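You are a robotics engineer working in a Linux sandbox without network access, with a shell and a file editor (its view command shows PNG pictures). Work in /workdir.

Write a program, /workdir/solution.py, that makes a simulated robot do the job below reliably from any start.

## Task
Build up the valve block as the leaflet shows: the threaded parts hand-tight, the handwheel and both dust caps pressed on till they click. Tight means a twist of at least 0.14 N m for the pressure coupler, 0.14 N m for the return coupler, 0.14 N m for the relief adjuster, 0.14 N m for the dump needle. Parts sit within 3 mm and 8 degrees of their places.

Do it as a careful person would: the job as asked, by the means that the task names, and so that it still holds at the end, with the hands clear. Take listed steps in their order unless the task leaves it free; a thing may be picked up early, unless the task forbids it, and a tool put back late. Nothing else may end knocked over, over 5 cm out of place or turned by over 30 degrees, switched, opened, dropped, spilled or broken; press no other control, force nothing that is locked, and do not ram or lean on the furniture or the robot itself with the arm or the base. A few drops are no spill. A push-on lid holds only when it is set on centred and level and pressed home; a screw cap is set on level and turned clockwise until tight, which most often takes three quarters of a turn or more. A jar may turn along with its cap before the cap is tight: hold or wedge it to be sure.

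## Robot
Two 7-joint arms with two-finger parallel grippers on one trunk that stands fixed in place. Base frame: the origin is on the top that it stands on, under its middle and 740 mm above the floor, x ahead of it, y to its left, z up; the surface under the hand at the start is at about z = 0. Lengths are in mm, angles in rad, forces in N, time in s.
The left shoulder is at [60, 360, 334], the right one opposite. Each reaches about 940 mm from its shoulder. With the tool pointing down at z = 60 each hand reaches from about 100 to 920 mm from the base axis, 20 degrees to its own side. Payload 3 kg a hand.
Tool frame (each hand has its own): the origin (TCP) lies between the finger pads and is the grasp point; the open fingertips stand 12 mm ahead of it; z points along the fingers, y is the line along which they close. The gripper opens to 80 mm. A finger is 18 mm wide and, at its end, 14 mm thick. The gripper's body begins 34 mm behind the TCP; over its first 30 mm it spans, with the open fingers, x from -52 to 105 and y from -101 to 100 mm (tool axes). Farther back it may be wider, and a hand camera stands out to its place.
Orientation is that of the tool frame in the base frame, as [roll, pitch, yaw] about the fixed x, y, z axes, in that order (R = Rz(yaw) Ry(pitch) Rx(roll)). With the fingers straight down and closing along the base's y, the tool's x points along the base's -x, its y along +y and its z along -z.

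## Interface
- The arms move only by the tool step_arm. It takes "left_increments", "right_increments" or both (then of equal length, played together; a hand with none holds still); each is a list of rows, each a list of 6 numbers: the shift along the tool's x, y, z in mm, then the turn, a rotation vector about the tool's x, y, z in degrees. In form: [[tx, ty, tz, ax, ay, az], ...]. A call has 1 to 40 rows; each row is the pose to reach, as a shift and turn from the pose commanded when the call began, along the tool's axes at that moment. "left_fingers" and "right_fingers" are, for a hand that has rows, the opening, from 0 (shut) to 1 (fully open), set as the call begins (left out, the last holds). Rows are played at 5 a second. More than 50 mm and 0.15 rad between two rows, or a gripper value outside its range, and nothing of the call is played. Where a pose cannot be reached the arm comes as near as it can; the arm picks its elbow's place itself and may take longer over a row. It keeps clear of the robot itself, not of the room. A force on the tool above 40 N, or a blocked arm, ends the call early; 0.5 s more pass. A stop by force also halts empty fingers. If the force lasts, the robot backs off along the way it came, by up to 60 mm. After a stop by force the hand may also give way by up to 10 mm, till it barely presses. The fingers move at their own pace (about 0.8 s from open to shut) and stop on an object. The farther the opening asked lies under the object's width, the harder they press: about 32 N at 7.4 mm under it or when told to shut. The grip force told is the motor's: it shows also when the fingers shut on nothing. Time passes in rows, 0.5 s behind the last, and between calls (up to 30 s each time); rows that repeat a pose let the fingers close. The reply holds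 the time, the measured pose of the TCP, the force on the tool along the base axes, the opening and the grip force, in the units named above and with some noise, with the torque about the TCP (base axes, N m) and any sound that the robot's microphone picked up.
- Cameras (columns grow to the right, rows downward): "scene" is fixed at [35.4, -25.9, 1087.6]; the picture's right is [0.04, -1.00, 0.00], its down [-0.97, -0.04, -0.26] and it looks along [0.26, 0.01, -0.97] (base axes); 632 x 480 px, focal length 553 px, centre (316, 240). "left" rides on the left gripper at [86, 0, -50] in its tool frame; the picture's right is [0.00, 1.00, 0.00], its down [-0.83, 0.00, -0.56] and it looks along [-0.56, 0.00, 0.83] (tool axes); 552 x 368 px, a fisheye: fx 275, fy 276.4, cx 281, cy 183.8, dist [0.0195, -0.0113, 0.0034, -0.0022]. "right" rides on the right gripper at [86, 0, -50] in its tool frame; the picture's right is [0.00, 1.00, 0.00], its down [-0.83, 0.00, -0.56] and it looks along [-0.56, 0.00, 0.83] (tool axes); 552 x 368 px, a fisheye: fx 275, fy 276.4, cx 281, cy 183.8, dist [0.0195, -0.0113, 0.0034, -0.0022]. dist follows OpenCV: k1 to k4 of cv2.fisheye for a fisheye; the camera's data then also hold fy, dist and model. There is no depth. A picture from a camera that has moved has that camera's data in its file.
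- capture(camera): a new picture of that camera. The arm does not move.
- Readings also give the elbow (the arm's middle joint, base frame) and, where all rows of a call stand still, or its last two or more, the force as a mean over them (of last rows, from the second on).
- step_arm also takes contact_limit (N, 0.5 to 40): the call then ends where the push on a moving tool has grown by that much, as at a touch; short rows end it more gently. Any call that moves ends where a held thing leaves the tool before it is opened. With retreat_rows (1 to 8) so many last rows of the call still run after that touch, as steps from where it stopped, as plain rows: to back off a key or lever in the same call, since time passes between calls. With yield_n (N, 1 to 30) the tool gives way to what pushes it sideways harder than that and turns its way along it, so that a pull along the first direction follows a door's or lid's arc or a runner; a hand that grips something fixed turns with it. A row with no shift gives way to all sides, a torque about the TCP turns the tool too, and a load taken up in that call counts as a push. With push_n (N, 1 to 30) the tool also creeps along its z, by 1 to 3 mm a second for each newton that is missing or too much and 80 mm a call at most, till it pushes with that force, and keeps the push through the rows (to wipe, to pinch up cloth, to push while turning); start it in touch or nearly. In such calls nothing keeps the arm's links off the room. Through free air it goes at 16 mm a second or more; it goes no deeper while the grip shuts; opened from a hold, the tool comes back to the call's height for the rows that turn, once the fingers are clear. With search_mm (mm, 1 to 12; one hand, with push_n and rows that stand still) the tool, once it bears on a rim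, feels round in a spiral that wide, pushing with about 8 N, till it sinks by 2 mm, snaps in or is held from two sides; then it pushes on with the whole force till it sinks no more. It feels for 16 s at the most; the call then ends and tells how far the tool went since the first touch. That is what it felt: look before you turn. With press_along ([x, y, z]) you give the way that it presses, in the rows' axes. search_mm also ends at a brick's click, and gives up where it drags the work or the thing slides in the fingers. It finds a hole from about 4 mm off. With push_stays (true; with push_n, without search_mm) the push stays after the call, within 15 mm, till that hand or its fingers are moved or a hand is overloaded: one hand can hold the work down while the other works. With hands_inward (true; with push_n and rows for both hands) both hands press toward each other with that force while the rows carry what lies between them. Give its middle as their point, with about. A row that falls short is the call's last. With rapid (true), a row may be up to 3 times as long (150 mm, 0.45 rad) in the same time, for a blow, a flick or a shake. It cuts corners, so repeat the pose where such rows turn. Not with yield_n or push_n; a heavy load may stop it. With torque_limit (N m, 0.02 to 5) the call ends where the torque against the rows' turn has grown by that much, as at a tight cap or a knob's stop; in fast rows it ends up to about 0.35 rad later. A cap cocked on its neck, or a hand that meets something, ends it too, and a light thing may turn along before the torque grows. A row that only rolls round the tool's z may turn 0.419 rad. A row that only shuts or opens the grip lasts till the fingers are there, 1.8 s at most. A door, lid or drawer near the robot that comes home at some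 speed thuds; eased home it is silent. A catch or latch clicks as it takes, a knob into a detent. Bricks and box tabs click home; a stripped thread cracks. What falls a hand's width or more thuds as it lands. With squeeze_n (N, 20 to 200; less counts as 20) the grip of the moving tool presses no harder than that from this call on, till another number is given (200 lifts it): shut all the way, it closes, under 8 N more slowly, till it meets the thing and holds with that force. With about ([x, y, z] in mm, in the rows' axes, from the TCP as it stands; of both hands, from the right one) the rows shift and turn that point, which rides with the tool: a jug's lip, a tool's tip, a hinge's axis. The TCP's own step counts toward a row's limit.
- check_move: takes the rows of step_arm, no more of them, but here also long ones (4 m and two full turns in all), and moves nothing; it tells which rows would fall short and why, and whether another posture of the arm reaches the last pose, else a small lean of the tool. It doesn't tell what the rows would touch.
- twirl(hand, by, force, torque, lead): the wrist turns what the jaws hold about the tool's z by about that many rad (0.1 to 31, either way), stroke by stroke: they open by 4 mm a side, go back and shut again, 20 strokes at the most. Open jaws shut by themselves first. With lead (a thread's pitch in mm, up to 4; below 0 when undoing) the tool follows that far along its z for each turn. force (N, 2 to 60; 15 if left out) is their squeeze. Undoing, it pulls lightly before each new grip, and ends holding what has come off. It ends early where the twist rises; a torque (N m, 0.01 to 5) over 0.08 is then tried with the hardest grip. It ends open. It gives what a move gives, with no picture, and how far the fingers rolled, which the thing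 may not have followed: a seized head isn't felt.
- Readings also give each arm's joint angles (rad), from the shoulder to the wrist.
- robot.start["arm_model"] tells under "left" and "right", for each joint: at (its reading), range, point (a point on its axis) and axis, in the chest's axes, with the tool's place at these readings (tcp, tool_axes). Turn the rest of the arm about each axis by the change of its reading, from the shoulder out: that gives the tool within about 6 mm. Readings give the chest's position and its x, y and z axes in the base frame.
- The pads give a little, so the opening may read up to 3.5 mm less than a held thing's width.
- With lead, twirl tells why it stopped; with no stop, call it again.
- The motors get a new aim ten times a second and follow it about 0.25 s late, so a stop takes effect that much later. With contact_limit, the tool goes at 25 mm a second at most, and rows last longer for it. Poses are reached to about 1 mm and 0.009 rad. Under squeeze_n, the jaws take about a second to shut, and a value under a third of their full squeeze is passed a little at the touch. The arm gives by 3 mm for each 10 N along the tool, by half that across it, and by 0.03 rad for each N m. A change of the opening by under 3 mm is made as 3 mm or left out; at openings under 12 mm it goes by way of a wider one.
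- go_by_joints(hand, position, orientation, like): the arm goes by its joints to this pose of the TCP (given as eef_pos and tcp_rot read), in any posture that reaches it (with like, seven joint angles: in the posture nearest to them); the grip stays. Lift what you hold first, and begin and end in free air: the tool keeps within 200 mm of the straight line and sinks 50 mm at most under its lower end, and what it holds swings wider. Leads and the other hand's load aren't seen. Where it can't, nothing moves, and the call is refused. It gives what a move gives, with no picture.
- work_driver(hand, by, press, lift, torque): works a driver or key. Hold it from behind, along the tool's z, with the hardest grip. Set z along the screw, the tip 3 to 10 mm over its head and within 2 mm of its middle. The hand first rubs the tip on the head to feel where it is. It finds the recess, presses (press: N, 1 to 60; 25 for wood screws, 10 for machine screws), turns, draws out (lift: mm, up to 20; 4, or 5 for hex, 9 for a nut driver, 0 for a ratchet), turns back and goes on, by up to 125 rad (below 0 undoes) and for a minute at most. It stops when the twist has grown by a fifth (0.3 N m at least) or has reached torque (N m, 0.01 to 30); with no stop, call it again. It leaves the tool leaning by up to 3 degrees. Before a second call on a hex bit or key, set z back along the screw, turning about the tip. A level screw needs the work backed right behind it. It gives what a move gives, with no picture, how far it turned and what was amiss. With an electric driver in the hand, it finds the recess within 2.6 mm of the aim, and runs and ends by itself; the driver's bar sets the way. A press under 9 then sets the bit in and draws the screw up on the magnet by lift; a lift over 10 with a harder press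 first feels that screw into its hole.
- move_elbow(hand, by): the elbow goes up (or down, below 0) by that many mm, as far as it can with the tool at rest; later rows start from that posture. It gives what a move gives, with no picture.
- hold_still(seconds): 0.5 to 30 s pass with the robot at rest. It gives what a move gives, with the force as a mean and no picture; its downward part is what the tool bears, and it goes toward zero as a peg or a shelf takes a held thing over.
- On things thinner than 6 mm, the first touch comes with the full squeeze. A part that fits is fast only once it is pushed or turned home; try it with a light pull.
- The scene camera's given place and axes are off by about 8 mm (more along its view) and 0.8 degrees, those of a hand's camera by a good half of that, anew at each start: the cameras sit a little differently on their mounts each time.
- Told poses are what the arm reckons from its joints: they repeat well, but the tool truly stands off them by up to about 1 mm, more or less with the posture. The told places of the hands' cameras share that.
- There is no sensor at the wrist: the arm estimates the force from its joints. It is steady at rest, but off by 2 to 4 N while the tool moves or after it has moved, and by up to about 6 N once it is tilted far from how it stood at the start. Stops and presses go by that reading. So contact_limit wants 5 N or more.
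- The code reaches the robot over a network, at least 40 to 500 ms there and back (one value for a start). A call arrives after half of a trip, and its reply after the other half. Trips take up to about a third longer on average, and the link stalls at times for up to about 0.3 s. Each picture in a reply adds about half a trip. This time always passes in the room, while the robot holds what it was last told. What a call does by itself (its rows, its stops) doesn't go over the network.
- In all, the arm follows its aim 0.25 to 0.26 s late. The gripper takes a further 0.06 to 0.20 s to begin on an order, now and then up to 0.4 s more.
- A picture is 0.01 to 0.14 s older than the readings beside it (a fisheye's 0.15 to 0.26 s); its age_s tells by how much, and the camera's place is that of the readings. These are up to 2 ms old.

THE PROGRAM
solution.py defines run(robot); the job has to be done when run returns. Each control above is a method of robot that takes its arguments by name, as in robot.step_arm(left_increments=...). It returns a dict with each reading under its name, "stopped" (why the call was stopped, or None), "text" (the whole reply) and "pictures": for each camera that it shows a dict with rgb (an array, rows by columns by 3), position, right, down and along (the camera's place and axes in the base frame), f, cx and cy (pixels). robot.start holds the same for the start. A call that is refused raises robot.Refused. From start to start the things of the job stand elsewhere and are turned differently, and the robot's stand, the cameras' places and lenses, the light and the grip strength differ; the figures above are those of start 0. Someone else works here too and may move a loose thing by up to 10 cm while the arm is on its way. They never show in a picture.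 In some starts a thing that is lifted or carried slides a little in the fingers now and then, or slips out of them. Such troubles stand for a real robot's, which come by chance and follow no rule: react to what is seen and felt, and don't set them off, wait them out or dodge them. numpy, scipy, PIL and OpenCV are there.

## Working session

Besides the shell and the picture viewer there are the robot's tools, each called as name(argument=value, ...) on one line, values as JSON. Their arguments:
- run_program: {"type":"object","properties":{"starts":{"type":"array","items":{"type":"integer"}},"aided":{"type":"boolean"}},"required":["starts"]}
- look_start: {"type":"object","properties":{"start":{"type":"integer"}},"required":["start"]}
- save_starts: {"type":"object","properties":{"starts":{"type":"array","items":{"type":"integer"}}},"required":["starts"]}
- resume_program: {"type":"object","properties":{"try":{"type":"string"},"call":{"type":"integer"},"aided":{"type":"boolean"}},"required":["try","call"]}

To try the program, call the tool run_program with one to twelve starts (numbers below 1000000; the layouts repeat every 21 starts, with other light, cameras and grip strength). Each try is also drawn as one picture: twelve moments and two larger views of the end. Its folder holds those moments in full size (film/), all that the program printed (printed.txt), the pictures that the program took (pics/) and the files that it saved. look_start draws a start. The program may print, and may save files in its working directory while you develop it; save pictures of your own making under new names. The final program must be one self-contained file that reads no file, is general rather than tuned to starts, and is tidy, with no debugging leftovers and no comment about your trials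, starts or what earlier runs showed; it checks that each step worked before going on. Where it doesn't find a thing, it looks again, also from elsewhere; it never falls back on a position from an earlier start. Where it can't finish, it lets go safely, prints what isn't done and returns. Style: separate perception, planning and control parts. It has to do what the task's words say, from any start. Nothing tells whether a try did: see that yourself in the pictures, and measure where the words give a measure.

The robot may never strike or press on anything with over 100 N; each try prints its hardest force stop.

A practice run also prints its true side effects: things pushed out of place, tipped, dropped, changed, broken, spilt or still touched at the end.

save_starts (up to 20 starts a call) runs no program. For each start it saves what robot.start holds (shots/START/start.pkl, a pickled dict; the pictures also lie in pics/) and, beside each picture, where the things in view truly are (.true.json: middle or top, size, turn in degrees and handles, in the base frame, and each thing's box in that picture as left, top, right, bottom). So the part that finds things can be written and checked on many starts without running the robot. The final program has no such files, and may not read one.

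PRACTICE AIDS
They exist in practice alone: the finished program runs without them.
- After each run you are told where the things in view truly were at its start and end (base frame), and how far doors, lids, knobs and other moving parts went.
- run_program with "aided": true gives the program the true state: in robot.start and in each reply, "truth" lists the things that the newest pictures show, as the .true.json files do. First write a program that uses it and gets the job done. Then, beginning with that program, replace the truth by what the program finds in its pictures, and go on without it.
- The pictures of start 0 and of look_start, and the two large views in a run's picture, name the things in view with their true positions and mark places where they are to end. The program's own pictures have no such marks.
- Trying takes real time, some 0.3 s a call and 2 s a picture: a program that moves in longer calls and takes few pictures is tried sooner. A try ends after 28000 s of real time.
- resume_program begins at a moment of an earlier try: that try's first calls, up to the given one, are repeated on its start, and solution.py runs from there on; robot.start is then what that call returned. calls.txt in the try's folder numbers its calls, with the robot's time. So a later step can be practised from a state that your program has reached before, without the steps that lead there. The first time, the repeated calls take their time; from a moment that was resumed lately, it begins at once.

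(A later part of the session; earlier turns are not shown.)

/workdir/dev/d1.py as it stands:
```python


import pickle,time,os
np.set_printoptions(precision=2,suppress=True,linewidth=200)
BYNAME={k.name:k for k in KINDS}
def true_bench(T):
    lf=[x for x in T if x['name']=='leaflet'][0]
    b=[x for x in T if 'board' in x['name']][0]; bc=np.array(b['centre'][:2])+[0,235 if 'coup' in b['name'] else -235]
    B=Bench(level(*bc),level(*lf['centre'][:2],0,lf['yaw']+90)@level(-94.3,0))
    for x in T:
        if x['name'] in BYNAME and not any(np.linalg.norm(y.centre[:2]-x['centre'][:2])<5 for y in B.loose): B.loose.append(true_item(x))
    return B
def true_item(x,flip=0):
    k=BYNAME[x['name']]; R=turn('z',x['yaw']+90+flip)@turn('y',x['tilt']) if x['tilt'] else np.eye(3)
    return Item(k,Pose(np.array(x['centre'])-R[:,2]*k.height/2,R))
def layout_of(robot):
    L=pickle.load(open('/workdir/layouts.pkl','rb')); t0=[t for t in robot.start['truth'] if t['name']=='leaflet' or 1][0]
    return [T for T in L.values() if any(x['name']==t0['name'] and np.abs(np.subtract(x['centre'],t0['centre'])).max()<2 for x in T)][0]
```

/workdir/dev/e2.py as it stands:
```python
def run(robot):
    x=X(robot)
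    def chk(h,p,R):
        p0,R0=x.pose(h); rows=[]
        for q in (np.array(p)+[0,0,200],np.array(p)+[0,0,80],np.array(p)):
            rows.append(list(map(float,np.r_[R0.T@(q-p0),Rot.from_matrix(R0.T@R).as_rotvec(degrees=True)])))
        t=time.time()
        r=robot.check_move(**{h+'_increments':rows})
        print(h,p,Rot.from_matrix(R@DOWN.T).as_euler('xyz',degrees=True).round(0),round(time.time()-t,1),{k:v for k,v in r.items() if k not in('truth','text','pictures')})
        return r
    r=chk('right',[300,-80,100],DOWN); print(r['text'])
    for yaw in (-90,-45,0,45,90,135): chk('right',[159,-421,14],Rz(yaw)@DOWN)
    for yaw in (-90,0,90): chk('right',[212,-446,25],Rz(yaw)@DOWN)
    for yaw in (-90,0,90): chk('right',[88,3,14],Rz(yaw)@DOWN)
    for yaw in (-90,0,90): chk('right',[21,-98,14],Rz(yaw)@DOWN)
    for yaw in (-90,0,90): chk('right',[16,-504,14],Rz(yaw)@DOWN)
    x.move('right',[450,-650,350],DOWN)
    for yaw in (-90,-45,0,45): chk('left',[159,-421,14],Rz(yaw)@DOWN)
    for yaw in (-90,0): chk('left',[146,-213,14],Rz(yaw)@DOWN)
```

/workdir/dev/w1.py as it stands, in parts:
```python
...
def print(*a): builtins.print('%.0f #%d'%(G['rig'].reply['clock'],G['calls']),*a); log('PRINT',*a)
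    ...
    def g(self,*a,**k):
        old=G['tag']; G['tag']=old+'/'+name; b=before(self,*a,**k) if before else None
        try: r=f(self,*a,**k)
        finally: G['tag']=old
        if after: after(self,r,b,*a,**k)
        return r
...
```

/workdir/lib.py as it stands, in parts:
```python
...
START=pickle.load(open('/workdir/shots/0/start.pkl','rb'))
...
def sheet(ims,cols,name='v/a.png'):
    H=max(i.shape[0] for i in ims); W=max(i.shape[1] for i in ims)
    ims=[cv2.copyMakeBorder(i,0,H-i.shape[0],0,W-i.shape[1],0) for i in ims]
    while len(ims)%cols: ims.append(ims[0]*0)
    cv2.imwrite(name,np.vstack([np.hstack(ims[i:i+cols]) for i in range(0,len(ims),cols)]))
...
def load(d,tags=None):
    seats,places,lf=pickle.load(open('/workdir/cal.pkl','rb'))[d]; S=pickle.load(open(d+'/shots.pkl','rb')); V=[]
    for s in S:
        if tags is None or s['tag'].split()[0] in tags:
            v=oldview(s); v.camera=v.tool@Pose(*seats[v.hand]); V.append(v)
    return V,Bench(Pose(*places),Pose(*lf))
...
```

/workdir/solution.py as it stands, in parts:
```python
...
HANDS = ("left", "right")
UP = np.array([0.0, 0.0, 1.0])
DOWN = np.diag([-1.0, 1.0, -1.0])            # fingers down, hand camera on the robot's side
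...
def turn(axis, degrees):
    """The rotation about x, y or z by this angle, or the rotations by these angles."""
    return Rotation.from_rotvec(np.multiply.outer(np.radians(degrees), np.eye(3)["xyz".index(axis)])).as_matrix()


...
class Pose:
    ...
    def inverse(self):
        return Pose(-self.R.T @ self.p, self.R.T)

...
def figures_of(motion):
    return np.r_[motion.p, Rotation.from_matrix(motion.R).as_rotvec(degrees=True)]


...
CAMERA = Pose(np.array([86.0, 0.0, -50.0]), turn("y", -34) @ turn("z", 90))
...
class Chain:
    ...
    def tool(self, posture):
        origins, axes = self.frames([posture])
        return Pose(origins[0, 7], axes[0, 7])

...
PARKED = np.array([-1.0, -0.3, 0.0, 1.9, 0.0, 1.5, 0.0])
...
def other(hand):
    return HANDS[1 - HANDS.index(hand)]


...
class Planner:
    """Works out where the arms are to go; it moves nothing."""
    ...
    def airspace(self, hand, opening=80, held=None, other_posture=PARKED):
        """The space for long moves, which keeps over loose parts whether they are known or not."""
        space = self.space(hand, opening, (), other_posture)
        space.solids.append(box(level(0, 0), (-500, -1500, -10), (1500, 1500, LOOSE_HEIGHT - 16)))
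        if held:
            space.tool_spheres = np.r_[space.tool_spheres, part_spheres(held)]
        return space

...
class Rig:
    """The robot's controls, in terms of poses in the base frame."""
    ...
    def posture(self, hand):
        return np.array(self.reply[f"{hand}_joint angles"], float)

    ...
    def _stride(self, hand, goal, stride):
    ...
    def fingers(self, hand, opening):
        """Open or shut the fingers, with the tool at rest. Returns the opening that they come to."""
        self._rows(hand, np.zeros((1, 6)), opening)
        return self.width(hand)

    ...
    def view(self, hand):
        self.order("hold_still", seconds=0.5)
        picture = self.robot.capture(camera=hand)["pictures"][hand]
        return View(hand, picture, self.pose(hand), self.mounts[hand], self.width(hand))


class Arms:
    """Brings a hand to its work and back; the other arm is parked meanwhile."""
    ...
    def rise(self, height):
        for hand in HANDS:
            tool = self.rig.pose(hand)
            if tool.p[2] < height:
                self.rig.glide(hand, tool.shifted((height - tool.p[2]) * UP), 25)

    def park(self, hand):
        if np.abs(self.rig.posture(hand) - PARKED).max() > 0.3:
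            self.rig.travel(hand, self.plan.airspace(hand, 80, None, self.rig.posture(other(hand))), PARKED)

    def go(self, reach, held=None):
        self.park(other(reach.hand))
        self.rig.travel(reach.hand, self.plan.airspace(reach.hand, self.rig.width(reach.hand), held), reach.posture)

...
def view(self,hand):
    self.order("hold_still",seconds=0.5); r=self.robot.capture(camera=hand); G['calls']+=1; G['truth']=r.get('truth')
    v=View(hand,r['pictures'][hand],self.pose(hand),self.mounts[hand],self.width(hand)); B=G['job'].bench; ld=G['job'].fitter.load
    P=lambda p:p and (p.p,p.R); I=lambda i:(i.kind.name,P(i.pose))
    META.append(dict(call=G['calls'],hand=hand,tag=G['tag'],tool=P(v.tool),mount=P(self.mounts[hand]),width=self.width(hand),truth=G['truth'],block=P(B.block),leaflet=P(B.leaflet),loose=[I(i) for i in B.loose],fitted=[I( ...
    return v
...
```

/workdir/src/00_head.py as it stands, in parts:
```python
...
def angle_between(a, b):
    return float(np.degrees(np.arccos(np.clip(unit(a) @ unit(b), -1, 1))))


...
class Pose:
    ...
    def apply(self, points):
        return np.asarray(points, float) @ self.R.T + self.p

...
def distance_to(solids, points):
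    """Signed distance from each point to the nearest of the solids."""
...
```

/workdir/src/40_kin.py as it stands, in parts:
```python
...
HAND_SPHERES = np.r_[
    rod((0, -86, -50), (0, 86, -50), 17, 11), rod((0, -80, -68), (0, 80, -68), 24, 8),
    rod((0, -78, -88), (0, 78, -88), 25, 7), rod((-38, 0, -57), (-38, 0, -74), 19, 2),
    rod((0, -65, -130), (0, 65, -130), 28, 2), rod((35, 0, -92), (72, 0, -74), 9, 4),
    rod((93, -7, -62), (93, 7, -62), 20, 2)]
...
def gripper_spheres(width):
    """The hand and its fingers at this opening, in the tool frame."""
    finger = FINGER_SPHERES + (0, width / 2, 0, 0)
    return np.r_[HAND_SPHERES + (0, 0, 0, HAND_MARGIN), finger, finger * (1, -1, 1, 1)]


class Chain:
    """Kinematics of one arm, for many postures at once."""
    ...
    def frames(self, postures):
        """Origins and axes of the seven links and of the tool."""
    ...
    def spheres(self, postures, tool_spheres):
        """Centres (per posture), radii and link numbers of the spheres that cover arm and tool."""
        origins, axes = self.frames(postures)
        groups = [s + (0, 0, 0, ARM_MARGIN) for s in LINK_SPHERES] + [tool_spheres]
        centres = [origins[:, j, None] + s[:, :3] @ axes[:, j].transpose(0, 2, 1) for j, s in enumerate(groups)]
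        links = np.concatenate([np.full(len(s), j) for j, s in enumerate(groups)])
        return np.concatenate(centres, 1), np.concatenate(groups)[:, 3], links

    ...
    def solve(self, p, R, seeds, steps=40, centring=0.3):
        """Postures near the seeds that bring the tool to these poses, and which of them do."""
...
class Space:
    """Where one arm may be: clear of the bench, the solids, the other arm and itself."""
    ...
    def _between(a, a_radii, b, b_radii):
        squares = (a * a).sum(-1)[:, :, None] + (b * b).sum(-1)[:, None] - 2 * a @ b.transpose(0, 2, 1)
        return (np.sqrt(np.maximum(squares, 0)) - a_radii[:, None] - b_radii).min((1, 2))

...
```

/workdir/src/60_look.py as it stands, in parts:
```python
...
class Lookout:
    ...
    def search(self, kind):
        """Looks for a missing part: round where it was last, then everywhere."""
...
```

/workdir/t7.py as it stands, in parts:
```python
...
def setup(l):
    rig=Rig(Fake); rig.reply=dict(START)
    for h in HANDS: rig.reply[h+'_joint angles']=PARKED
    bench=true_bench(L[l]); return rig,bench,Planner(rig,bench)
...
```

```bash
cd /workdir && ls dev; grep -l check_move dev/*.py src_old/* 2>/dev/null; python -c "
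from lib import *
print(START['arm_model']['right']['range'])
ch=Chain('right',START)
for q in ([-1.0,-0.3,0,1.9,0,1.5,0],[-2.2,-0.1,0,1.9,0,1.3,0],[-2.2,0,0,1.5,0,1.3,0]):
    o,a=ch.frames([q]); print(o[0,[3,4,6,7]].round(),a[0,7,:,2])
"; cat src/20_view.py | head -70
```

```text
base.py
cam.py
d1.py
d2.py
e1.py
e10.py
e2.py
e3.py
e4.py
e5.py
e6.py
e7.py
e8.py
e9.py
kin.py
rig0.py
w1.py
dev/e2.py
dev/e3.py
[[-2.86234, 2.86234], [-1.72788, 1.72788], [-2.86234, 2.86234], [0.10472, 3.03687], [-2.86234, 2.86234], [-0.57596, 3.12414], [-3.64774, 2.07694]]
[[  52. -348.  660.]
 [ 261. -673.  731.]
 [ 308. -747.  735.]
 [ 313. -754.  528.]] [ 0.02 -0.03 -1.  ]
[[  30. -401.  657.]
 [-201. -719.  650.]
 [-252. -790.  653.]
 [-258. -797.  446.]] [-0.02 -0.03 -1.  ]
[[  12. -427.  650.]
 [-210. -732.  759.]
 [-259. -799.  789.]
 [-300. -855.  594.]] [-0.2  -0.27 -0.94]


# ======================================================================================
# Perception: pictures, and fitting outlines to their edges
# ======================================================================================

FINGER_CORNERS = (grid((-9, 9), (0, 14), (-8, 11)),
                  np.r_[grid((-10, 10), (3, 16), (-5,)), grid((-11, 11), (12, 31), (-25, -40))])


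def sample(image, pixels):
    """The image's values at these places, which may lie between pixels; zero outside."""
    flat = np.ascontiguousarray(pixels, np.float32).reshape(1, -1, 2)
    pieces = [cv2.remap(image, flat[:, i:i + 30000], None, cv2.INTER_LINEAR)[0] for i in range(0, flat.shape[1], 30000)]
    return np.concatenate(pieces or [image[0, :0]]).reshape(pixels.shape[:-1] + image.shape[2:]).astype(np.float32)


class View:
    """A picture of a hand's fisheye camera, with the pose of that camera."""

    def __init__(self, hand, picture, tool, mount, opening):
        self.hand, self.tool, self.camera = hand, tool, tool @ mount
        self.focal, self.centre = np.float32([picture["f"], picture["fy"]]), np.float32([picture["cx"], picture["cy"]])
        self.fisheye = np.float32(picture["dist"])
        self.fine = cv2.GaussianBlur(np.asarray(picture["rgb"], np.uint16) * 256, (0, 0), 0.7)
        self.grain = max(float(np.median(np.linalg.norm(np.diff(self.rgb[::4], axis=1), axis=-1))), 0.8)
        self.open = self._open_part(opening)

    @property
    def rgb(self):
        return self.fine.astype(np.float32) / 256

    def colours(self, pixels):
        return sample(self.fine, pixels) / 256

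    def _stretch(self, angle):
        """How much farther from the picture's middle the lens puts a ray than its angle alone would."""
        square, (k1, k2, k3, k4) = np.minimum(angle * angle, 1.7), self.fisheye
        return 1 + square * (k1 + square * (k2 + square * (k3 + square * k4)))

    def lens(self, points):
        """Pixels of points that are given in the camera's own frame."""
        x, y, z = points[..., 0], points[..., 1], points[..., 2]
        aside = np.sqrt(x * x + y * y + 1e-9)
        angle = np.arctan2(aside, z)
        scale, pixels = angle * self._stretch(angle) / aside, np.empty(x.shape + (2,), x.dtype)
        pixels[..., 0] = x * scale * self.focal[0] + self.centre[0]
        pixels[..., 1] = y * scale * self.focal[1] + self.centre[1]
        return pixels

    def project(self, points):
        return self.lens(np.float32(points @ self.camera.R) - np.float32(self.camera.p @ self.camera.R))

    def rays(self, pixels):
        flat = (pixels - self.centre) / self.focal
        angle = bent = np.maximum(np.linalg.norm(flat, axis=-1, keepdims=True), 1e-9)
        for _ in range(3):
            angle = bent / self._stretch(angle)
        return np.concatenate([flat * np.sin(angle) / bent, np.cos(angle)], -1) @ self.camera.R.T

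    def _open_part(self, opening):
        """Marks the pixels that lie within the lens's circle and show nothing of the hand."""
        rows, columns = np.indices(self.fine.shape[:2])
        mask = (np.hypot(columns - self.centre[0], rows - self.centre[1]) < 1.02 * self.focal[0]).astype(np.uint8)
        mask[-30:] = 0
        for side, corners in product((1, -1), FINGER_CORNERS):
            pixels = self.project(self.tool.apply((corners + (0, opening / 2, 0)) * (1, side, 1)))
            cv2.fillConvexPoly(mask, cv2.convexHull(np.int32(pixels + 0.5)), 0)
        return cv2.erode(mask, np.ones((5, 5)), borderValue=0)
```

```bash
cd /workdir && grep -n -B2 -A6 check_move dev/e2.py dev/e3.py | cut -c1-220 | head -50; grep -rh -i "fall short\|would fall\|check_move" runs/00*/printed.txt | cut -c1-500 | sort | uniq -c | sort -rn | head -12; cat p11.py | head -40
```

```text
dev/e2.py-6-            rows.append(list(map(float,np.r_[R0.T@(q-p0),Rot.from_matrix(R0.T@R).as_rotvec(degrees=True)])))
dev/e2.py-7-        t=time.time()
dev/e2.py:8:        r=robot.check_move(**{h+'_increments':rows})
dev/e2.py-9-        print(h,p,Rot.from_matrix(R@DOWN.T).as_euler('xyz',degrees=True).round(0),round(time.time()-t,1),{k:v for k,v in r.items() if k not in('truth','text','pictures')})
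dev/e2.py-10-        return r
dev/e2.py-11-    r=chk('right',[300,-80,100],DOWN); print(r['text'])
dev/e2.py-12-    for yaw in (-90,-45,0,45,90,135): chk('right',[159,-421,14],Rz(yaw)@DOWN)
dev/e2.py-13-    for yaw in (-90,0,90): chk('right',[212,-446,25],Rz(yaw)@DOWN)
dev/e2.py-14-    for yaw in (-90,0,90): chk('right',[88,3,14],Rz(yaw)@DOWN)
--
dev/e3.py-7-        for q in pts:
dev/e3.py-8-            rows.append(list(map(float,np.r_[R0.T@(q-p0),Rot.from_matrix(R0.T@R).as_rotvec(degrees=True)])))
dev/e3.py:9:        r=robot.check_move(**{h+'_increments':rows})
dev/e3.py-10-        m=re.search(r'\(row (\d+): ([^;]*);',r['text'])
dev/e3.py-11-        print(tag,a,b,'->',(pts[int(m.group(1))-1],m.group(2)) if m else r['text'])
dev/e3.py-12-    x.move('right',[400,-300,300],DOWN); x.move('right',[300,-100,250],DOWN)
dev/e3.py-13-    for yaw in (0,90,150):
dev/e3.py-14-        for z in (14,50,100,150,250): line('right',[195,0,z],[39,0,z],Rz(yaw)@DOWN,f'yaw{yaw}')
dev/e3.py-15-    for z in (30,50,70,90,110,130,150,200,250): line('right',[156,0,z],[0,0,z],Ry(60)@DOWN,f'pitch60')
      1 right [88, 3, 14] [0. 0. 0.] 0.4 {'stopped': None, 'right hand would fall short': "row 2, 3 (row 2: the arm would meet the robot's body; short by 118.0 mm and 0.0 rad; no clear posture reaches the last pose from here; it does with the tool turned by [0.0, 0.524, 0.0] rad about the base axes)"}
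      1 right [88, 3, 14] [ 0.  0. 90.] 0.5 {'stopped': None, 'right hand would fall short': "row 2, 3 (row 2: the arm would meet the robot's body; short by 104.0 mm and 0.0 rad; no clear posture reaches the last pose from here)"}
      1 right [88, 3, 14] [  0.   0. -90.] 0.3 {'stopped': None, 'right hand would fall short': "row 1, 2, 3 (row 1: the arm would meet the robot's body; short by 47.0 mm and 0.14 rad; no clear posture reaches the last pose from here)"}
      1 right [212, -446, 25] [0. 0. 0.] 0.3 {'stopped': None, 'right hand would fall short': "row 1, 2, 3 (row 1: the arm would meet the robot's body; short by 87.0 mm and 0.0 rad; no clear posture reaches the last pose from here; it does with the tool turned by [0.0, 0.262, 0.0] rad about the base axes)"}
      1 right [212, -446, 25] [ 0.  0. 90.] 0.3 {'stopped': None, 'right hand would fall short': "row 1, 2, 3 (row 1: the arm would meet the robot's body; short by 77.0 mm and 0.332 rad; no clear posture reaches the last pose from here; it does with the tool turned by [0.0, 0.262, 0.0] rad about the base axes)"}
      1 right [212, -446, 25] [  0.   0. -90.] 0.3 {'stopped': None, 'right hand would fall short': "row 1, 2, 3 (row 1: the arm would meet the robot's body; short by 95.0 mm and 0.419 rad; no clear posture reaches the last pose from here; it does with the tool turned by [0.0, 0.262, 0.0] rad about the base axes)"}
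      1 right [21, -98, 14] [0. 0. 0.] 0.4 {'stopped': None, 'right hand would fall short': "row 2, 3 (row 2: the arm would meet the robot's body; short by 31.0 mm and 0.0 rad; no clear posture reaches the last pose from here)"}
      1 right [21, -98, 14] [  0.   0. -90.] 0.3 {'stopped': None, 'right hand would fall short': 'row 1, 2, 3 (row 1: joint 2, 4, 7 at its end (1 is at the shoulder); short by 50.0 mm and 0.14 rad; no clear posture reaches the last pose from here; it does with the tool turned by [0.0, 0.524, 0.0] rad about the base axes)'}
      1 right [16, -504, 14] [0. 0. 0.] 0.3 {'stopped': None, 'right hand would fall short': "row 1, 2, 3 (row 1: the arm would meet the robot's body; short by 275.0 mm and 0.0 rad; no clear posture reaches the last pose from here)"}
      1 right [16, -504, 14] [ 0.  0. 90.] 0.2 {'stopped': None, 'right hand would fall short': 'row 1, 2, 3 (row 1: joint 2, 4 at its end (1 is at the shoulder); short by 258.0 mm and 0.716 rad; no clear posture reaches the last pose from here; it does with the tool turned by [0.0, 0.262, 0.0] rad about the base axes)'}
      1 right [16, -504, 14] [  0.   0. -90.] 0.4 {'stopped': None, 'right hand would fall short': "row 1, 2, 3 (row 1: the arm would meet the robot's body; short by 278.0 mm and 0.803 rad; no clear posture reaches the last pose from here)"}
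      1 right [159, -421, 14] [0. 0. 0.] 0.3 {'stopped': None, 'right hand would fall short': "row 1, 2, 3 (row 1: the arm would meet the robot's body; short by 141.0 mm and 0.0 rad; no clear posture reaches the last pose from here)"}
from t7 import *
import re
rig,bench,plan=setup(0); D=[]
for d in glob.glob('runs/01[4-6]*/moves.pkl'):
    for h,a,b,o,res in pickle.load(open(d,'rb')): D.append((h,a,b,o,res is not None))
for f in glob.glob('runs/01[7-9]*/log.txt'):
    for l in open(f):
        m=re.search(r'!! go_by_joints (\w+).*\] (\[.*\]) (\[.*\])',l)
        if m: D.append((m[1],np.array(eval(m[2])),np.array(eval(m[3])),PARKED,False))
def feats(h,q,o):
    c,r,l=rig.chains[h].spheres([q],gripper_spheres(80)); c2,r2,l2=rig.chains[other(h)].spheres([o],gripper_spheres(80)); Bt=Space._between
    own=foot_solids(rig.chains[h].shoulder); oth=foot_solids(rig.chains[other(h)].shoulder)
    g=lambda S,m:(distance_to(S,c[0][m])-r[m]).min()
    return [Bt(c[:,l>=4],r[l>=4],c[:,l<=1],r[l<=1])[0],Bt(c[:,l>=2],r[l>=2],c2,r2)[0],g(rig.mast,l>=2),g(own,l>=3),g(oth,l>=3),(c[0][l>=3,2]-r[l>=3]).min(),q[3],rig.chains[h].room(q)]
print('self other mast ownfoot otherfoot table j4 room')
seen=[]
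for h,a,b,o,ok in D:
    if not ok and not any(np.abs(b-s).max()<0.25 for s in seen): seen.append(b); print(h[0],np.round(b,2),np.round(feats(h,b,o),2))
for h in HANDS:
    F=np.array([feats(hh,b,o) for hh,a,b,o,ok in D if ok and hh==h]); print(h,len(F)); print(np.sort(F,0)[[0,1,2,4,8,16,32]].round(1)); print(np.sort(F[:,6])[::-1][[0,1,2,4,8,16,32,64]])
print()
for h in HANDS:
  seen=[]
  for hh,a,b,o,ok in sorted(D,key=lambda d:-d[2][3]):
    if hh==h and b[3]>2.7 and abs(b[4])>0.7 and not any(np.abs(b-s)[:5].max()<0.2 for s in seen):
        seen.append(b); org=rig.chains[h].frames([b])[0][0]; w=org[4]-rig.chains[h].shoulder
        print(h[0],'ok ' if ok else 'REF',np.round(b,2),np.round(feats(h,b,o)[:4]),'wrist',w.round(),'elbow z',org[3,2].round())
```

```bash
cd /workdir && cp solution.py solution_018.py && cat > dev/e11.py <<'EOF'

import re
def run(robot):
    rig=Rig(robot); bench=true_bench(layout_of(robot)); plan=Planner(rig,bench); arms=Arms(rig,plan); arms.rise(350)
    D=[]
    for h in HANDS: arms.park(h)
    for h,s in zip(HANDS,(1,-1)):
        for q in ([-1.3,-0.6,0,1.4,0,-0.1,-0.8],[-2.2,-0.8,0,1.2,0,0,-0.8],[-2.7,-0.8,0,1.2,0,0.3,-0.8]):
            try:
                rig._stride(h,np.array(q,float),1.6); rig.view(h)
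            except Trouble as e: print(e)
        rig._stride(h,PARKED,1.6)
    rng=np.random.default_rng(int(abs(bench.leaflet.p[1]*10)))
    R_,L_,M_=np.array([60,-360,0.]),np.array([60,360,0.]),np.array([8,0,0.])
    sites=[('left',R_,75),('left',R_,35),('left',R_,0),('right',R_,-45),('right',R_,-100),('right',R_,0),('right',M_,-30),('right',M_,-75),('left',M_,20),('right',L_,-55),('left',L_,60)]
    for h,c,az in sites:
        def pose(az,r,z,pitch,flip,twist):
            return Pose(c+r*turn('z',az)[:,0]+z*UP, turn('z',az+twist)@turn('y',pitch)@turn('z',flip)@DOWN)
        own=abs(rig.chains[h].shoulder[1]-c[1])<5
        reach=plan.reach(h,plan.airspace(h),[[pose(az,r,z,p,f,0)] for r in (220,260) for z in (110,150) for p in ((35,50) if own else (15,30)) for f in (0,180)])
        if not reach: print('no site',h,az); continue
        try: arms.go(reach)
        except Trouble as e: print(h,az,e); continue
        for opening in (45,):
            rig.fingers(h,opening)
        T=rig.aims[h]; f0=0 if (T.R[:,0]@turn('z',az)[:,0])<0 else 180
        for k in range(45):
            a=az+rng.uniform(-25,25); z=rng.uniform(14,36); pitch=rng.uniform(25,70) if own else rng.uniform(-5,60); tw=rng.uniform(-45,45)
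            poses=[pose(a,r,z,pitch,f0,tw) for r in np.r_[230,np.linspace(190,76,39)]]
            try: r=robot.check_move(**{h+'_increments':[figures_of(T.inverse()@p).tolist() for p in poses]})
            except robot.Refused as e: print(e); continue
            D.append((h,rig.posture(h),[(p.p,p.R) for p in poses],r['text'],rig.posture(other(h))))
    pickle.dump(D,open('checks.pkl','wb')); print(len(D))
EOF
cat src/[0-5]*.py dev/d1.py dev/e11.py > solution.py; python -c "
from lib import *
for h in HANDS:
  ch=Chain(h,START)
  for q in ([-1.3,-0.6,0,1.4,0,-0.1,-0.8],[-2.2,-0.8,0,1.2,0,0,-0.8],[-2.7,-0.8,0,1.2,0,0.3,-0.8]):
    T=ch.tool(q); print(T.p,(T@CAMERA).z,(T@CAMERA).R[:,1])
"
```

```text
[ 106.56  527.17 1183.02] [0.45 0.12 0.89] [ 0.36 -0.93 -0.06]
[ 116.66  282.1  1223.98] [0.35 0.21 0.92] [ 0.92 -0.26 -0.29]
[  86.87  347.15 1214.07] [-0.04  0.46  0.89] [ 0.98  0.2  -0.06]
[ 106.56 -527.57 1183.02] [ 0.45 -0.12  0.89] [ 0.36  0.93 -0.06]
[ 116.66 -282.5  1223.98] [ 0.35 -0.21  0.92] [ 0.92  0.26 -0.29]
[  86.87 -347.55 1214.07] [-0.04 -0.46  0.89] [ 0.98 -0.19 -0.06]
```

```bash
cd /workdir && sed -i 's/(\[-1.3,-0.6,0,1.4,0,-0.1,-0.8\],\[-2.2,-0.8,0,1.2,0,0,-0.8\],\[-2.7,-0.8,0,1.2,0,0.3,-0.8\])/([-1.5,-1.0,0,2.2,0,1.2,0.0],[-2.4,-1.0,0,2.2,0,1.2,0.0])/' dev/e11.py && cat src/[0-5]*.py dev/d1.py dev/e11.py > solution.py; python -c "
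from lib import *
for h in HANDS:
  ch=Chain(h,START)
  for q in ([-1.5,-1.0,0,2.2,0,1.2,0],[-2.4,-1.0,0,2.2,0,1.2,0]):
    T=ch.tool(q); print(T.p,(T@CAMERA).z,(T@CAMERA).R[:,1],ch.frames([q])[0][0,3])
"
```

```text
[ 82.13 670.41 696.9 ] [ 0.07  0.97 -0.23] [0.02 0.23 0.97] [ 44.44 139.02 574.06]
[-169.52  570.13  696.9 ] [-0.72  0.66 -0.23] [-0.17  0.16  0.97] [223.31 210.3  574.06]
[  82.13 -670.81  696.9 ] [ 0.07 -0.97 -0.23] [ 0.02 -0.23  0.97] [  44.44 -139.42  574.06]
[-169.52 -570.53  696.9 ] [-0.72 -0.66 -0.23] [-0.17 -0.16  0.97] [ 223.31 -210.7   574.06]
```

```bash
cd /workdir && sed -i 's/(\[-1.5,-1.0,0,2.2,0,1.2,0.0\],\[-2.4,-1.0,0,2.2,0,1.2,0.0\])/([-1.5,-0.7,0,2.0,0,1.1,0.0],[-2.3,-0.7,0,2.0,0,1.1,0.0])/' dev/e11.py && cat src/[0-5]*.py dev/d1.py dev/e11.py > solution.py; python -m py_compile solution.py
```

```text
(no output)
```

run_program(starts=[5,9,20], aided=true)

```text
start 5: the program ran to its end; ended at 103 s after 406 calls; force stops 0; side effects: none; picture: runs/019_start5/film.png
truly, at the start (base frame, mm): check poppet middle [416.0, 322.0, 21.0], turned -71.0 degrees; check spring middle [226.0, 599.0, 16.0], turned -149.0 degrees; check poppet middle [398.0, 250.0, 21.0], turned 13.0 degrees; check spring middle [425.0, 477.0, 16.0], turned 29.0 degrees; relief poppet middle [310.0, 642.0, 21.0], turned 139.0 degrees; relief spring middle [198.0, 366.0, 16.0], turned 137.0 degrees; pressure coupler middle [254.0, 121.0, 43.0], turned -164.0 degrees; return coupler middle [325.0, -217.0, 28.0], turned 42.0 degrees; relief adjuster middle [391.0, -191.0, 19.0], turned -66.0 degrees; dump needle middle [126.0, -173.0, 28.0], turned 139.0 degrees; pressure dust cap middle [109.0, 173.0, 9.0], turned 4.0 degrees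; return dust cap middle [437.0, 16.0, 12.0], turned 136.0 degrees; dump handwheel middle [231.0, 663.0, 9.0], turned 148.0 degrees; leaflet middle [593.0, 297.0, 133.0], turned -88.0 degrees; poppet board middle [290.0, 455.0, 10.0], turned -90.0 degrees; coupler board middle [290.0, -15.0, 12.0], turned -90.0 degrees
truly, at the end (base frame, mm): check poppet middle [416.0, 322.0, 21.0], turned -71.0 degrees; check poppet middle [398.0, 250.0, 21.0], turned 13.0 degrees; check spring middle [425.0, 477.0, 16.0], turned 29.0 degrees; relief poppet middle [310.0, 642.0, 21.0], turned 139.0 degrees; pressure coupler middle [254.0, 121.0, 43.0], turned -164.0 degrees; return coupler middle [325.0, -217.0, 28.0], turned 42.0 degrees; relief adjuster middle [391.0, -191.0, 19.0], turned -66.0 degrees; dump needle middle [126.0, -173.0, 28.0], turned 139.0 degrees; pressure dust cap middle [109.0, 173.0, 9.0], turned 4.0 degrees; return dust cap middle [437.0, 16.0, 12.0], turned 136.0 degrees; poppet board middle [290.0, 455.0, 10.0], turned -90.0 degrees
left 0 the robot refused: it found no way there; nothing moved
no site right -100
no site right -75
360

start 9: the program ran to its end; ended at 227 s after 453 calls; force stops 0; side effects: none; picture: runs/019_start9/film.png
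truly, at the start (base frame, mm): check poppet middle [60.0, -81.0, 21.0], turned -11.0 degrees; check spring middle [336.0, -88.0, 16.0], turned 21.0 degrees; check poppet middle [54.0, -148.0, 21.0], turned -23.0 degrees; check spring middle [376.0, -271.0, 16.0], turned -179.0 degrees; relief poppet middle [340.0, -353.0, 21.0], turned 3.0 degrees; relief spring middle [407.0, -181.0, 16.0], turned 1.0 degrees; return coupler middle [105.0, -606.0, 28.0], turned 27.0 degrees; relief adjuster middle [274.0, -669.0, 19.0], turned -153.0 degrees; dump needle middle [50.0, -580.0, 28.0], turned 26.0 degrees; pressure dust cap middle [206.0, -618.0, 9.0], turned -39.0 degrees; return dust cap middle [413.0, -535.0, 12.0], turned -26.0 degrees; leaflet middle [553.0, -255.0, 133.0], turned -97.0 degrees
truly, at the end (base frame, mm): check poppet middle [60.0, -81.0, 21.0], turned -11.0 degrees; check spring middle [336.0, -88.0, 16.0], turned 21.0 degrees; check poppet middle [54.0, -148.0, 21.0], turned -23.0 degrees; check spring middle [376.0, -271.0, 16.0], turned -179.0 degrees; relief poppet middle [340.0, -353.0, 21.0], turned 3.0 degrees; relief spring middle [407.0, -181.0, 16.0], turned 1.0 degrees; return coupler middle [105.0, -606.0, 28.0], turned 27.0 degrees; relief adjuster middle [274.0, -669.0, 19.0], turned -153.0 degrees; dump needle middle [50.0, -580.0, 28.0], turned 26.0 degrees; pressure dust cap middle [206.0, -618.0, 9.0], turned -39.0 degrees; return dust cap middle [413.0, -535.0, 12.0], turned -26.0 degrees
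left 0 the robot refused: it found no way there; nothing moved
no site right -75
405

start 20: the program ran to its end; ended at 288 s after 453 calls; force stops 0; side effects: none; picture: runs/019_start20/film.png
truly, at the start (base frame, mm): check poppet middle [393.0, 302.0, 21.0], turned -19.0 degrees; check spring middle [482.0, 527.0, 16.0], turned 171.0 degrees; check poppet middle [187.0, 448.0, 21.0], turned -52.0 degrees; check spring middle [43.0, 190.0, 16.0], turned 156.0 degrees; relief poppet middle [383.0, 219.0, 21.0], turned -114.0 degrees; relief spring middle [401.0, 65.0, 16.0], turned 130.0 degrees; pressure coupler middle [234.0, -266.0, 33.0], turned 70.0 degrees; return coupler middle [148.0, 10.0, 28.0], turned -77.0 degrees; relief adjuster middle [230.0, -216.0, 19.0], turned 78.0 degrees; dump needle middle [388.0, -228.0, 28.0], turned -32.0 degrees; pressure dust cap middle [306.0, -279.0, 9.0], turned 78.0 degrees; return dust cap middle [88.0, 3.0, 12.0], turned -83.0 degrees; dump handwheel middle [474.0, 343.0, 9.0], turned -137.0 degrees; leaflet middle [565.0, 1.0, 133.0], turned -96.0 degrees; poppet board middle [290.0, 355.0, 10.0], turned -90.0 degrees; coupler board middle [290.0, -115.0, 12.0], turned -90.0 degrees
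truly, at the end (base frame, mm): check poppet middle [393.0, 302.0, 21.0], turned -19.0 degrees; check spring middle [482.0, 527.0, 16.0], turned 171.0 degrees; check spring middle [43.0, 190.0, 16.0], turned 156.0 degrees; relief poppet middle [383.0, 219.0, 21.0], turned -114.0 degrees; relief spring middle [401.0, 65.0, 16.0], turned 130.0 degrees; pressure coupler middle [234.0, -266.0, 33.0], turned 70.0 degrees; return coupler middle [148.0, 10.0, 28.0], turned -77.0 degrees; relief adjuster middle [230.0, -216.0, 19.0], turned 78.0 degrees; dump needle middle [388.0, -228.0, 28.0], turned -32.0 degrees; pressure dust cap middle [306.0, -279.0, 9.0], turned 78.0 degrees; return dust cap middle [88.0, 3.0, 12.0], turned -83.0 degrees; dump handwheel middle [474.0, 343.0, 9.0], turned -137.0 degrees; poppet board middle [290.0, 355.0, 10.0], turned -90.0 degrees
left 0 the robot refused: it found no way there; nothing moved
no site right -75
405
```

```bash
cd /workdir; cat > k1.py <<'EOF'
from t7 import *
import re
rig,bench,plan=setup(0)
ims=[cv2.rotate(cv2.imread(f),cv2.ROTATE_180) for d in sorted(glob.glob('runs/019*')) for f in sorted(glob.glob(d+'/pics/*.png')) if '000_' not in f]
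sheet([cv2.resize(i,None,fx=.7,fy=.7) for i in ims],4)
rows=[]
for f in glob.glob('runs/019*/checks.pkl'):
    for h,q,poses,text,o in pickle.load(open(f,'rb')):
        m=re.search(r'\(row (\d+): ([^;]*);',text); n=int(m[1]) if m else 41
        rows.append((h,q,poses,n,m[2] if m else 'ok',o,text))
pickle.dump(rows,open('k1.pkl','wb'))
from collections import Counter
print(Counter((r[4],r[3]<=2) for r in rows)); print(rows[3][6])
EOF
OMP_NUM_THREADS=1 python k1.py
```

```text
Counter({("the arm would meet the robot's body", False): 926, ('ok', False): 152, ("the arm would meet the robot's body", True): 26, ('the arm would meet the other arm', False): 24, ('joint 4 at its end (1 is at the shoulder)', True): 23, ('joint 4 at its end (1 is at the shoulder)', False): 9, ('the arm is stretched', True): 3, ('joint 5 at its end (1 is at the shoulder)', True): 3, ('joint 5, 7 at its end (1 is at the shoulder)', True): 1, ('joint 2, 5 at its end (1 is at the shoulder)', True): 1, ('joint 6 at its end (1 is at the shoulder)', True): 1, ("the arm can't take that pose from this posture", True): 1})
left hand would fall short: row 27, 28, 29, 30, 31, 32, 33, 34, 35, 36, 37, 38, 39, 40 (row 27: the arm would meet the robot's body; short by 4.0 mm and 0.0 rad; no clear posture reaches the last pose from here)
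```

View /workdir/v/a.png

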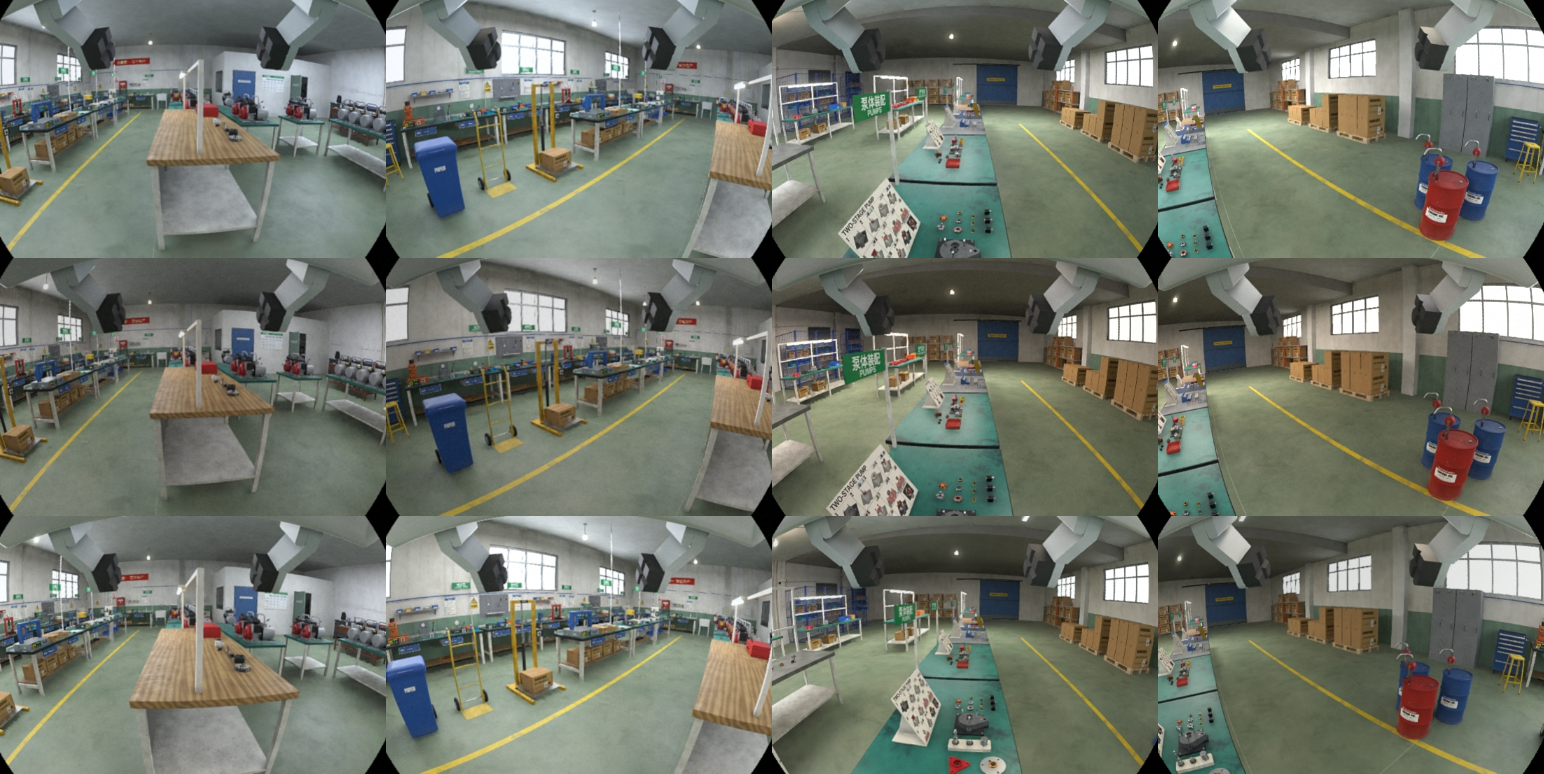

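```bash
cd /workdir && cat > k2.py <<'EOF'
from t7 import *
rig,bench,plan=setup(0)
rows=pickle.load(open('k1.pkl','rb')); S=gripper_spheres(45); nh=len(HAND_SPHERES)
from collections import defaultdict
G=defaultdict(list)
for h,q,poses,n,why,o,text in rows:
    if n<=2 or not(why=='ok' or 'body' in why): continue
    T=Pose(*poses[n-2]); site='mast' if abs(poses[-1][0][1])<150 else 'own' if poses[-1][0][1]*rig.chains[h].shoulder[1]>0 else 'other'
    sol=rig.mast if site=='mast' else rig.feet
    c=T.apply(S[:,:3]); g=np.array([distance_to([s],c)-S[:,3] for s in sol]); k=np.unravel_index(g.argmin(),g.shape)
    ch=rig.chains[h]; qq=q[None]
    for p in poses[:n-1:4]+[poses[n-2]]: qq,ok=ch.solve(p[0][None],p[1][None],qq,15,0)
    C,r,l=ch.spheres(qq,S); selfgap=Space._between(C[:,l>=4],r[l>=4],C[:,l<=1],r[l<=1])[0]
    arm=(distance_to(sol,C[0][(l>=3)&(l<7)])-r[(l>=3)&(l<7)]).min()
    G[site,h].append((g[:,:nh].min(),g[:,nh:].min(),k[0]%6,k[1],arm,selfgap,why=='ok',np.hypot(*(T.p-sol[0 if site=='mast' or T.p[1]>0 else 6].pose.p)[:2]),angle_between(T.z,-UP),np.degrees(np.arctan2(*(T.p-sol[0 if site=='mast' or T.p[1]>0 else 6].pose.p)[1::-1])),T.R[2,0]))
for k,v in G.items():
    v=np.array(v); m=np.minimum(v[:,0],v[:,1]); print(k,len(v),'ok',v[:,6].sum(),'gap pct',np.percentile(m[v[:,6]==0],[0,5,25,50,75,95,100]).round(1))
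    print(v[np.argsort(m)][::max(1,len(v)//14)].round(1))
EOF
OMP_NUM_THREADS=1 python k2.py
```

```text
('other', 'left') 225 ok 0.0 gap pct [-3.1  8.6 20.8 29.9 33.7 37.6 41.7]
[[ 34.3  -3.1   3.   54.   85.7 157.9   0.  103.1  50.   62.8  -0.8]
 [ 37.9  11.3   3.   56.   92.  141.7   0.  112.2  49.3  87.7  -0.8]
 [ 35.5  17.4   3.   52.   84.5 173.3   0.  115.1  40.8  64.   -0.7]
 [ 25.1  19.9   3.   38.   54.9 153.8   0.  142.2  13.3  93.7  -0.2]
 [ 22.4  46.1   4.   11.   51.3 163.3   0.  169.2   3.8  73.    0.1]
 [ 36.3  25.6   3.   54.   81.4 157.8   0.  127.1  31.1  54.1  -0.5]
 [ 33.8  28.6   0.   38.   80.5 191.9   0.  133.1  34.1  44.6  -0.6]
 [ 38.   29.9   0.   36.   88.8 166.9   0.  118.1  39.4  51.8  -0.6]
 [ 31.4  48.1   4.   26.   56.3 159.5   0.  148.2   8.9  76.3  -0.2]
 [ 35.9  32.3   3.   54.   86.2 166.1   0.  118.1  37.6  50.3  -0.6]
 [ 33.1  68.5   1.   26.   44.6 196.5   0.  157.    0.6  22.1  -0. ]
 [ 34.   44.6   1.   26.   74.8 169.1   0.  133.1  24.4  46.2  -0.4]
 [ 37.7  35.5   0.   38.   73.4 168.1   0.  133.1  26.4  67.   -0.4]
 [ 36.8  38.    1.   26.   74.2 170.4   0.  133.1  25.9  61.7  -0.4]
 [ 41.7  61.9   1.   18.   55.1 171.5   0.  166.1   1.   54.1  -0. ]]
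('own', 'right') 354 ok 0.0 gap pct [-11.9  -3.9  11.2  20.4  26.3  30.8  33.3]
[[  13.5  -11.9    3.    36.    73.    16.2    0.    99.8   58.3 -105.2    0.9]
 [  24.6   -1.9    3.    54.    91.3   20.6    0.   105.8   58.2  -64.1    0.8]
 [  20.5    2.4    3.    58.    84.8   17.6    0.   117.8   49.1  -62.8    0.8]
 [  27.     8.7    0.    62.    92.7   25.8    0.    99.8   62.1  -36.8    0.9]
 [  37.1   13.     0.    46.    99.9   34.3    0.   111.8   62.4  -18.7    0.9]
 [  20.1   15.7    3.    62.   100.1   19.5    0.   123.8   45.5  -65.     0.7]
 [  17.6   30.     2.    34.    96.    17.6    0.   147.8   30.9  -92.8    0.5]
 [  20.4   26.4    2.    35.    97.4   15.7    0.   123.8   45.7  -69.5    0.7]
 [  52.3   22.3    0.    46.   110.4   48.2    0.   123.8   65.1  -18.5    0.9]
 [  41.3   23.6    0.    46.   104.8   37.1    0.   126.9   56.8    1.6    0.8]
 [  25.5   53.5    2.    35.    78.6  -58.4    0.   153.9   26.5   -4.9    0.4]
 [  26.5   57.2    2.    34.    94.5   28.     0.   156.8   25.8  -32.3    0.4]
 [  27.9   75.9    2.    35.    95.4  -55.2    0.   165.8   26.1  -16.4    0.4]
 [  30.2   75.5    1.    34.   110.7   35.8    0.   168.9   25.7   -5.7    0.4]
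 [  32.1   39.4    2.    35.   109.7   29.9    0.   130.    48.8   24.9    0.8]]
('mast', 'right') 108 ok 64.0 gap pct [-33.  -31.5 -27.3 -23.7 -19.2  -1.1   6.1]
[[-33.   27.7   2.   34.   -1.9  80.4   0.   91.   19.3 -15.5   0.3]
 [-29.2  50.6   2.   35.   15.7  67.8   0.  115.    5.8 -24.    0.1]
 [-27.    5.3   2.   21.  -13.7  82.4   0.   79.    0.3  -6.   -0. ]
 [-25.6  41.2   2.   35.   11.5  80.5   0.  106.   14.9 -16.3   0.3]
 [-23.7   3.9   2.   35.    6.9  87.8   1.   76.   24.7 -18.7   0.4]
 [-22.7  14.6   3.   34.   13.3  82.8   1.   76.   24.6 -29.    0.4]
 [-20.4  21.6   2.   35.    8.4  78.    0.   88.   15.2 -17.    0.3]
 [-18.1  19.5   2.   32.  -29.1  77.2   0.  100.    0.7 -30.2   0. ]
 [-15.2  13.    2.   34.   42.1  93.3   1.   76.   46.5 -12.3   0.7]
 [-13.   -1.6   2.   35.   49.2 120.6   1.   76.   53.3 -18.2   0.8]
 [-10.6  -3.6   2.   17.    3.   85.    1.   76.   25.4 -28.8   0.4]
 [ -8.1  28.8   1.   35.  -17.4  78.6   0.  103.   13.7 -43.8   0.2]
 [ -7.1   7.    3.   35.   19.4  81.3   1.   76.   31.9 -27.2   0.5]
 [ -4.5  15.7   2.   35.   33.1  93.    1.   76.   37.6 -35.3   0.6]
 [  5.8  -3.2   0.   46.   28.6  78.4   1.   76.   42.4 -50.3   0.7]
 [  5.7   3.8   0.   46.   40.6  85.1   1.   76.   48.1 -37.7   0.7]]
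('mast', 'left') 133 ok 88.0 gap pct [-32.2 -31.9 -28.1 -25.8 -22.6 -19.3   7.9]
[[-37.3  -4.3   2.   20.  -15.5  65.6   1.   76.    2.1  37.   -0. ]
 [-30.5  36.9   2.   34.   -0.5 104.8   0.  103.   13.5  35.2   0.2]
 [-27.7  48.    1.   35.    7.   53.8   0.  115.    4.4  12.9   0.1]
 [-25.9  19.9   1.   34.  -11.8  79.3   0.   94.    2.2   7.9  -0. ]
 [-24.6  -1.9   2.   23.  -21.   80.8   1.   76.    4.8   6.1   0.1]
 [-22.2  18.4   2.   34.   12.   28.7   0.   88.   18.8  43.7   0.3]
 [-20.5  64.9   1.   34.   22.6   9.1   0.  139.    3.1  38.8  -0.1]
 [-18.3   3.7   2.   34.   19.3  76.2   1.   76.   33.3  18.4   0.5]
 [-14.7  -1.2   2.   15.   -0.1  44.5   1.   76.   11.2  17.6   0.2]
 [-11.5   3.5   2.   34.   15.1  74.6   1.   76.   26.6  12.4   0.4]
 [ -8.6   2.1   2.   34.    1.1 119.1   1.   76.   33.3  -0.1   0.5]
 [ -6.5  14.9   2.   34.   53.9 114.1   1.   76.   51.   -0.7   0.8]
 [ -3.6   3.7   3.   35.   20.1  59.6   1.   76.   31.2  17.6   0.5]
 [ -1.8   5.6   2.   34.   48.6  98.5   1.   76.   51.6  23.8   0.8]
 [  2.2  13.    2.   34.   45.9  17.3   1.   76.   43.5  44.9   0.7]]
('other', 'right') 126 ok 0.0 gap pct [-11.2   3.   19.3  29.6  33.8  39.1  45.4]
[[ 28.6 -11.2   3.   44.   87.5 156.7   0.   90.8  58.5 -70.1  -0.9]
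 [ 33.6   6.6   3.   36.   84.2 149.8   0.  114.8  39.4 -75.5  -0.6]
 [ 35.7  14.2   3.   38.   87.  165.7   0.  105.8  49.  -55.9  -0.8]
 [ 50.6  17.5   3.   36.  103.8 151.2   0.  114.8  54.  -68.8  -0.8]
 [ 48.5  20.9   0.   54.   99.1 196.9   0.  114.8  53.4 -34.4  -0.8]
 [ 36.4  23.8   0.   54.   83.4 189.7   0.  117.8  39.7 -38.3  -0.6]
 [ 45.   27.3   0.   54.   96.6 175.5   0.  117.8  46.6 -47.1  -0.7]
 [ 29.7  61.    1.   26.   44.2 171.3   0.  153.8   1.8 -56.1  -0. ]
 [ 31.4  40.9   1.   26.   62.3 159.6   0.  141.8  14.6 -65.   -0.3]
 [ 53.1  32.2   0.   54.  110.9 184.3   0.  135.8  54.3 -53.1  -0.8]
 [ 35.7  33.1   3.   36.   82.2 163.9   0.  123.8  33.6 -57.2  -0.6]
 [ 34.4  44.1   0.   10.   70.2 168.5   0.  147.8  20.3 -38.   -0.3]
 [ 35.4  57.9   1.   26.   59.7 167.5   0.  147.8  11.5 -57.1  -0.2]
 [ 37.1  53.    1.   26.   50.5 169.6   0.  150.8   6.2 -60.8  -0.1]]
('own', 'left') 132 ok 0.0 gap pct [-7.  -2.7  8.6 17.6 20.5 24.  25.8]
[[ 22.   -7.    3.   36.   78.7  20.8   0.   88.2  65.4  76.3   0.9]
 [ 19.1  -1.8   3.   38.   82.2  15.4   0.  115.2  50.   70.7   0.8]
 [ 38.1   3.9   3.   36.   92.6  33.    0.  103.2  65.2  83.8   0.9]
 [ 22.1   7.5   0.   46.   91.3  27.7   0.  112.   59.8  35.8   0.9]
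 [ 21.9   9.6   3.   46.   97.1  20.2   0.  124.1  46.4  62.7   0.7]
 [ 43.4  12.3   3.   42.  101.   39.9   0.  100.1  69.4  50.9   0.9]
 [ 22.8  15.5   3.   44.   98.5  20.5   0.  112.1  53.1  63.4   0.8]
 [ 17.3  34.1   2.   35.   88.  -30.2   0.  145.2  32.4  76.3   0.5]
 [ 18.1  19.7   2.   34.   83.8  14.8   0.  124.1  41.9  57.    0.7]
 [ 18.8  34.7   2.   35.   79.1 -45.7   0.  151.2  28.9  78.6   0.5]
 [ 20.1  35.4   2.   34.   97.2  17.6   0.  133.1  39.7  54.2   0.6]
 [ 32.6  20.6   0.   46.   99.   26.7   0.  124.1  52.9  51.6   0.8]
 [ 21.3  33.7   2.   35.  106.7  17.8   0.  136.1  39.6  57.1   0.6]
 [ 37.1  22.3   0.   62.  105.8  32.3   0.  121.   57.1  38.9   0.8]
 [ 24.5  42.5   2.   35.  107.9  20.1   0.  136.1  41.4  46.2   0.7]]
```

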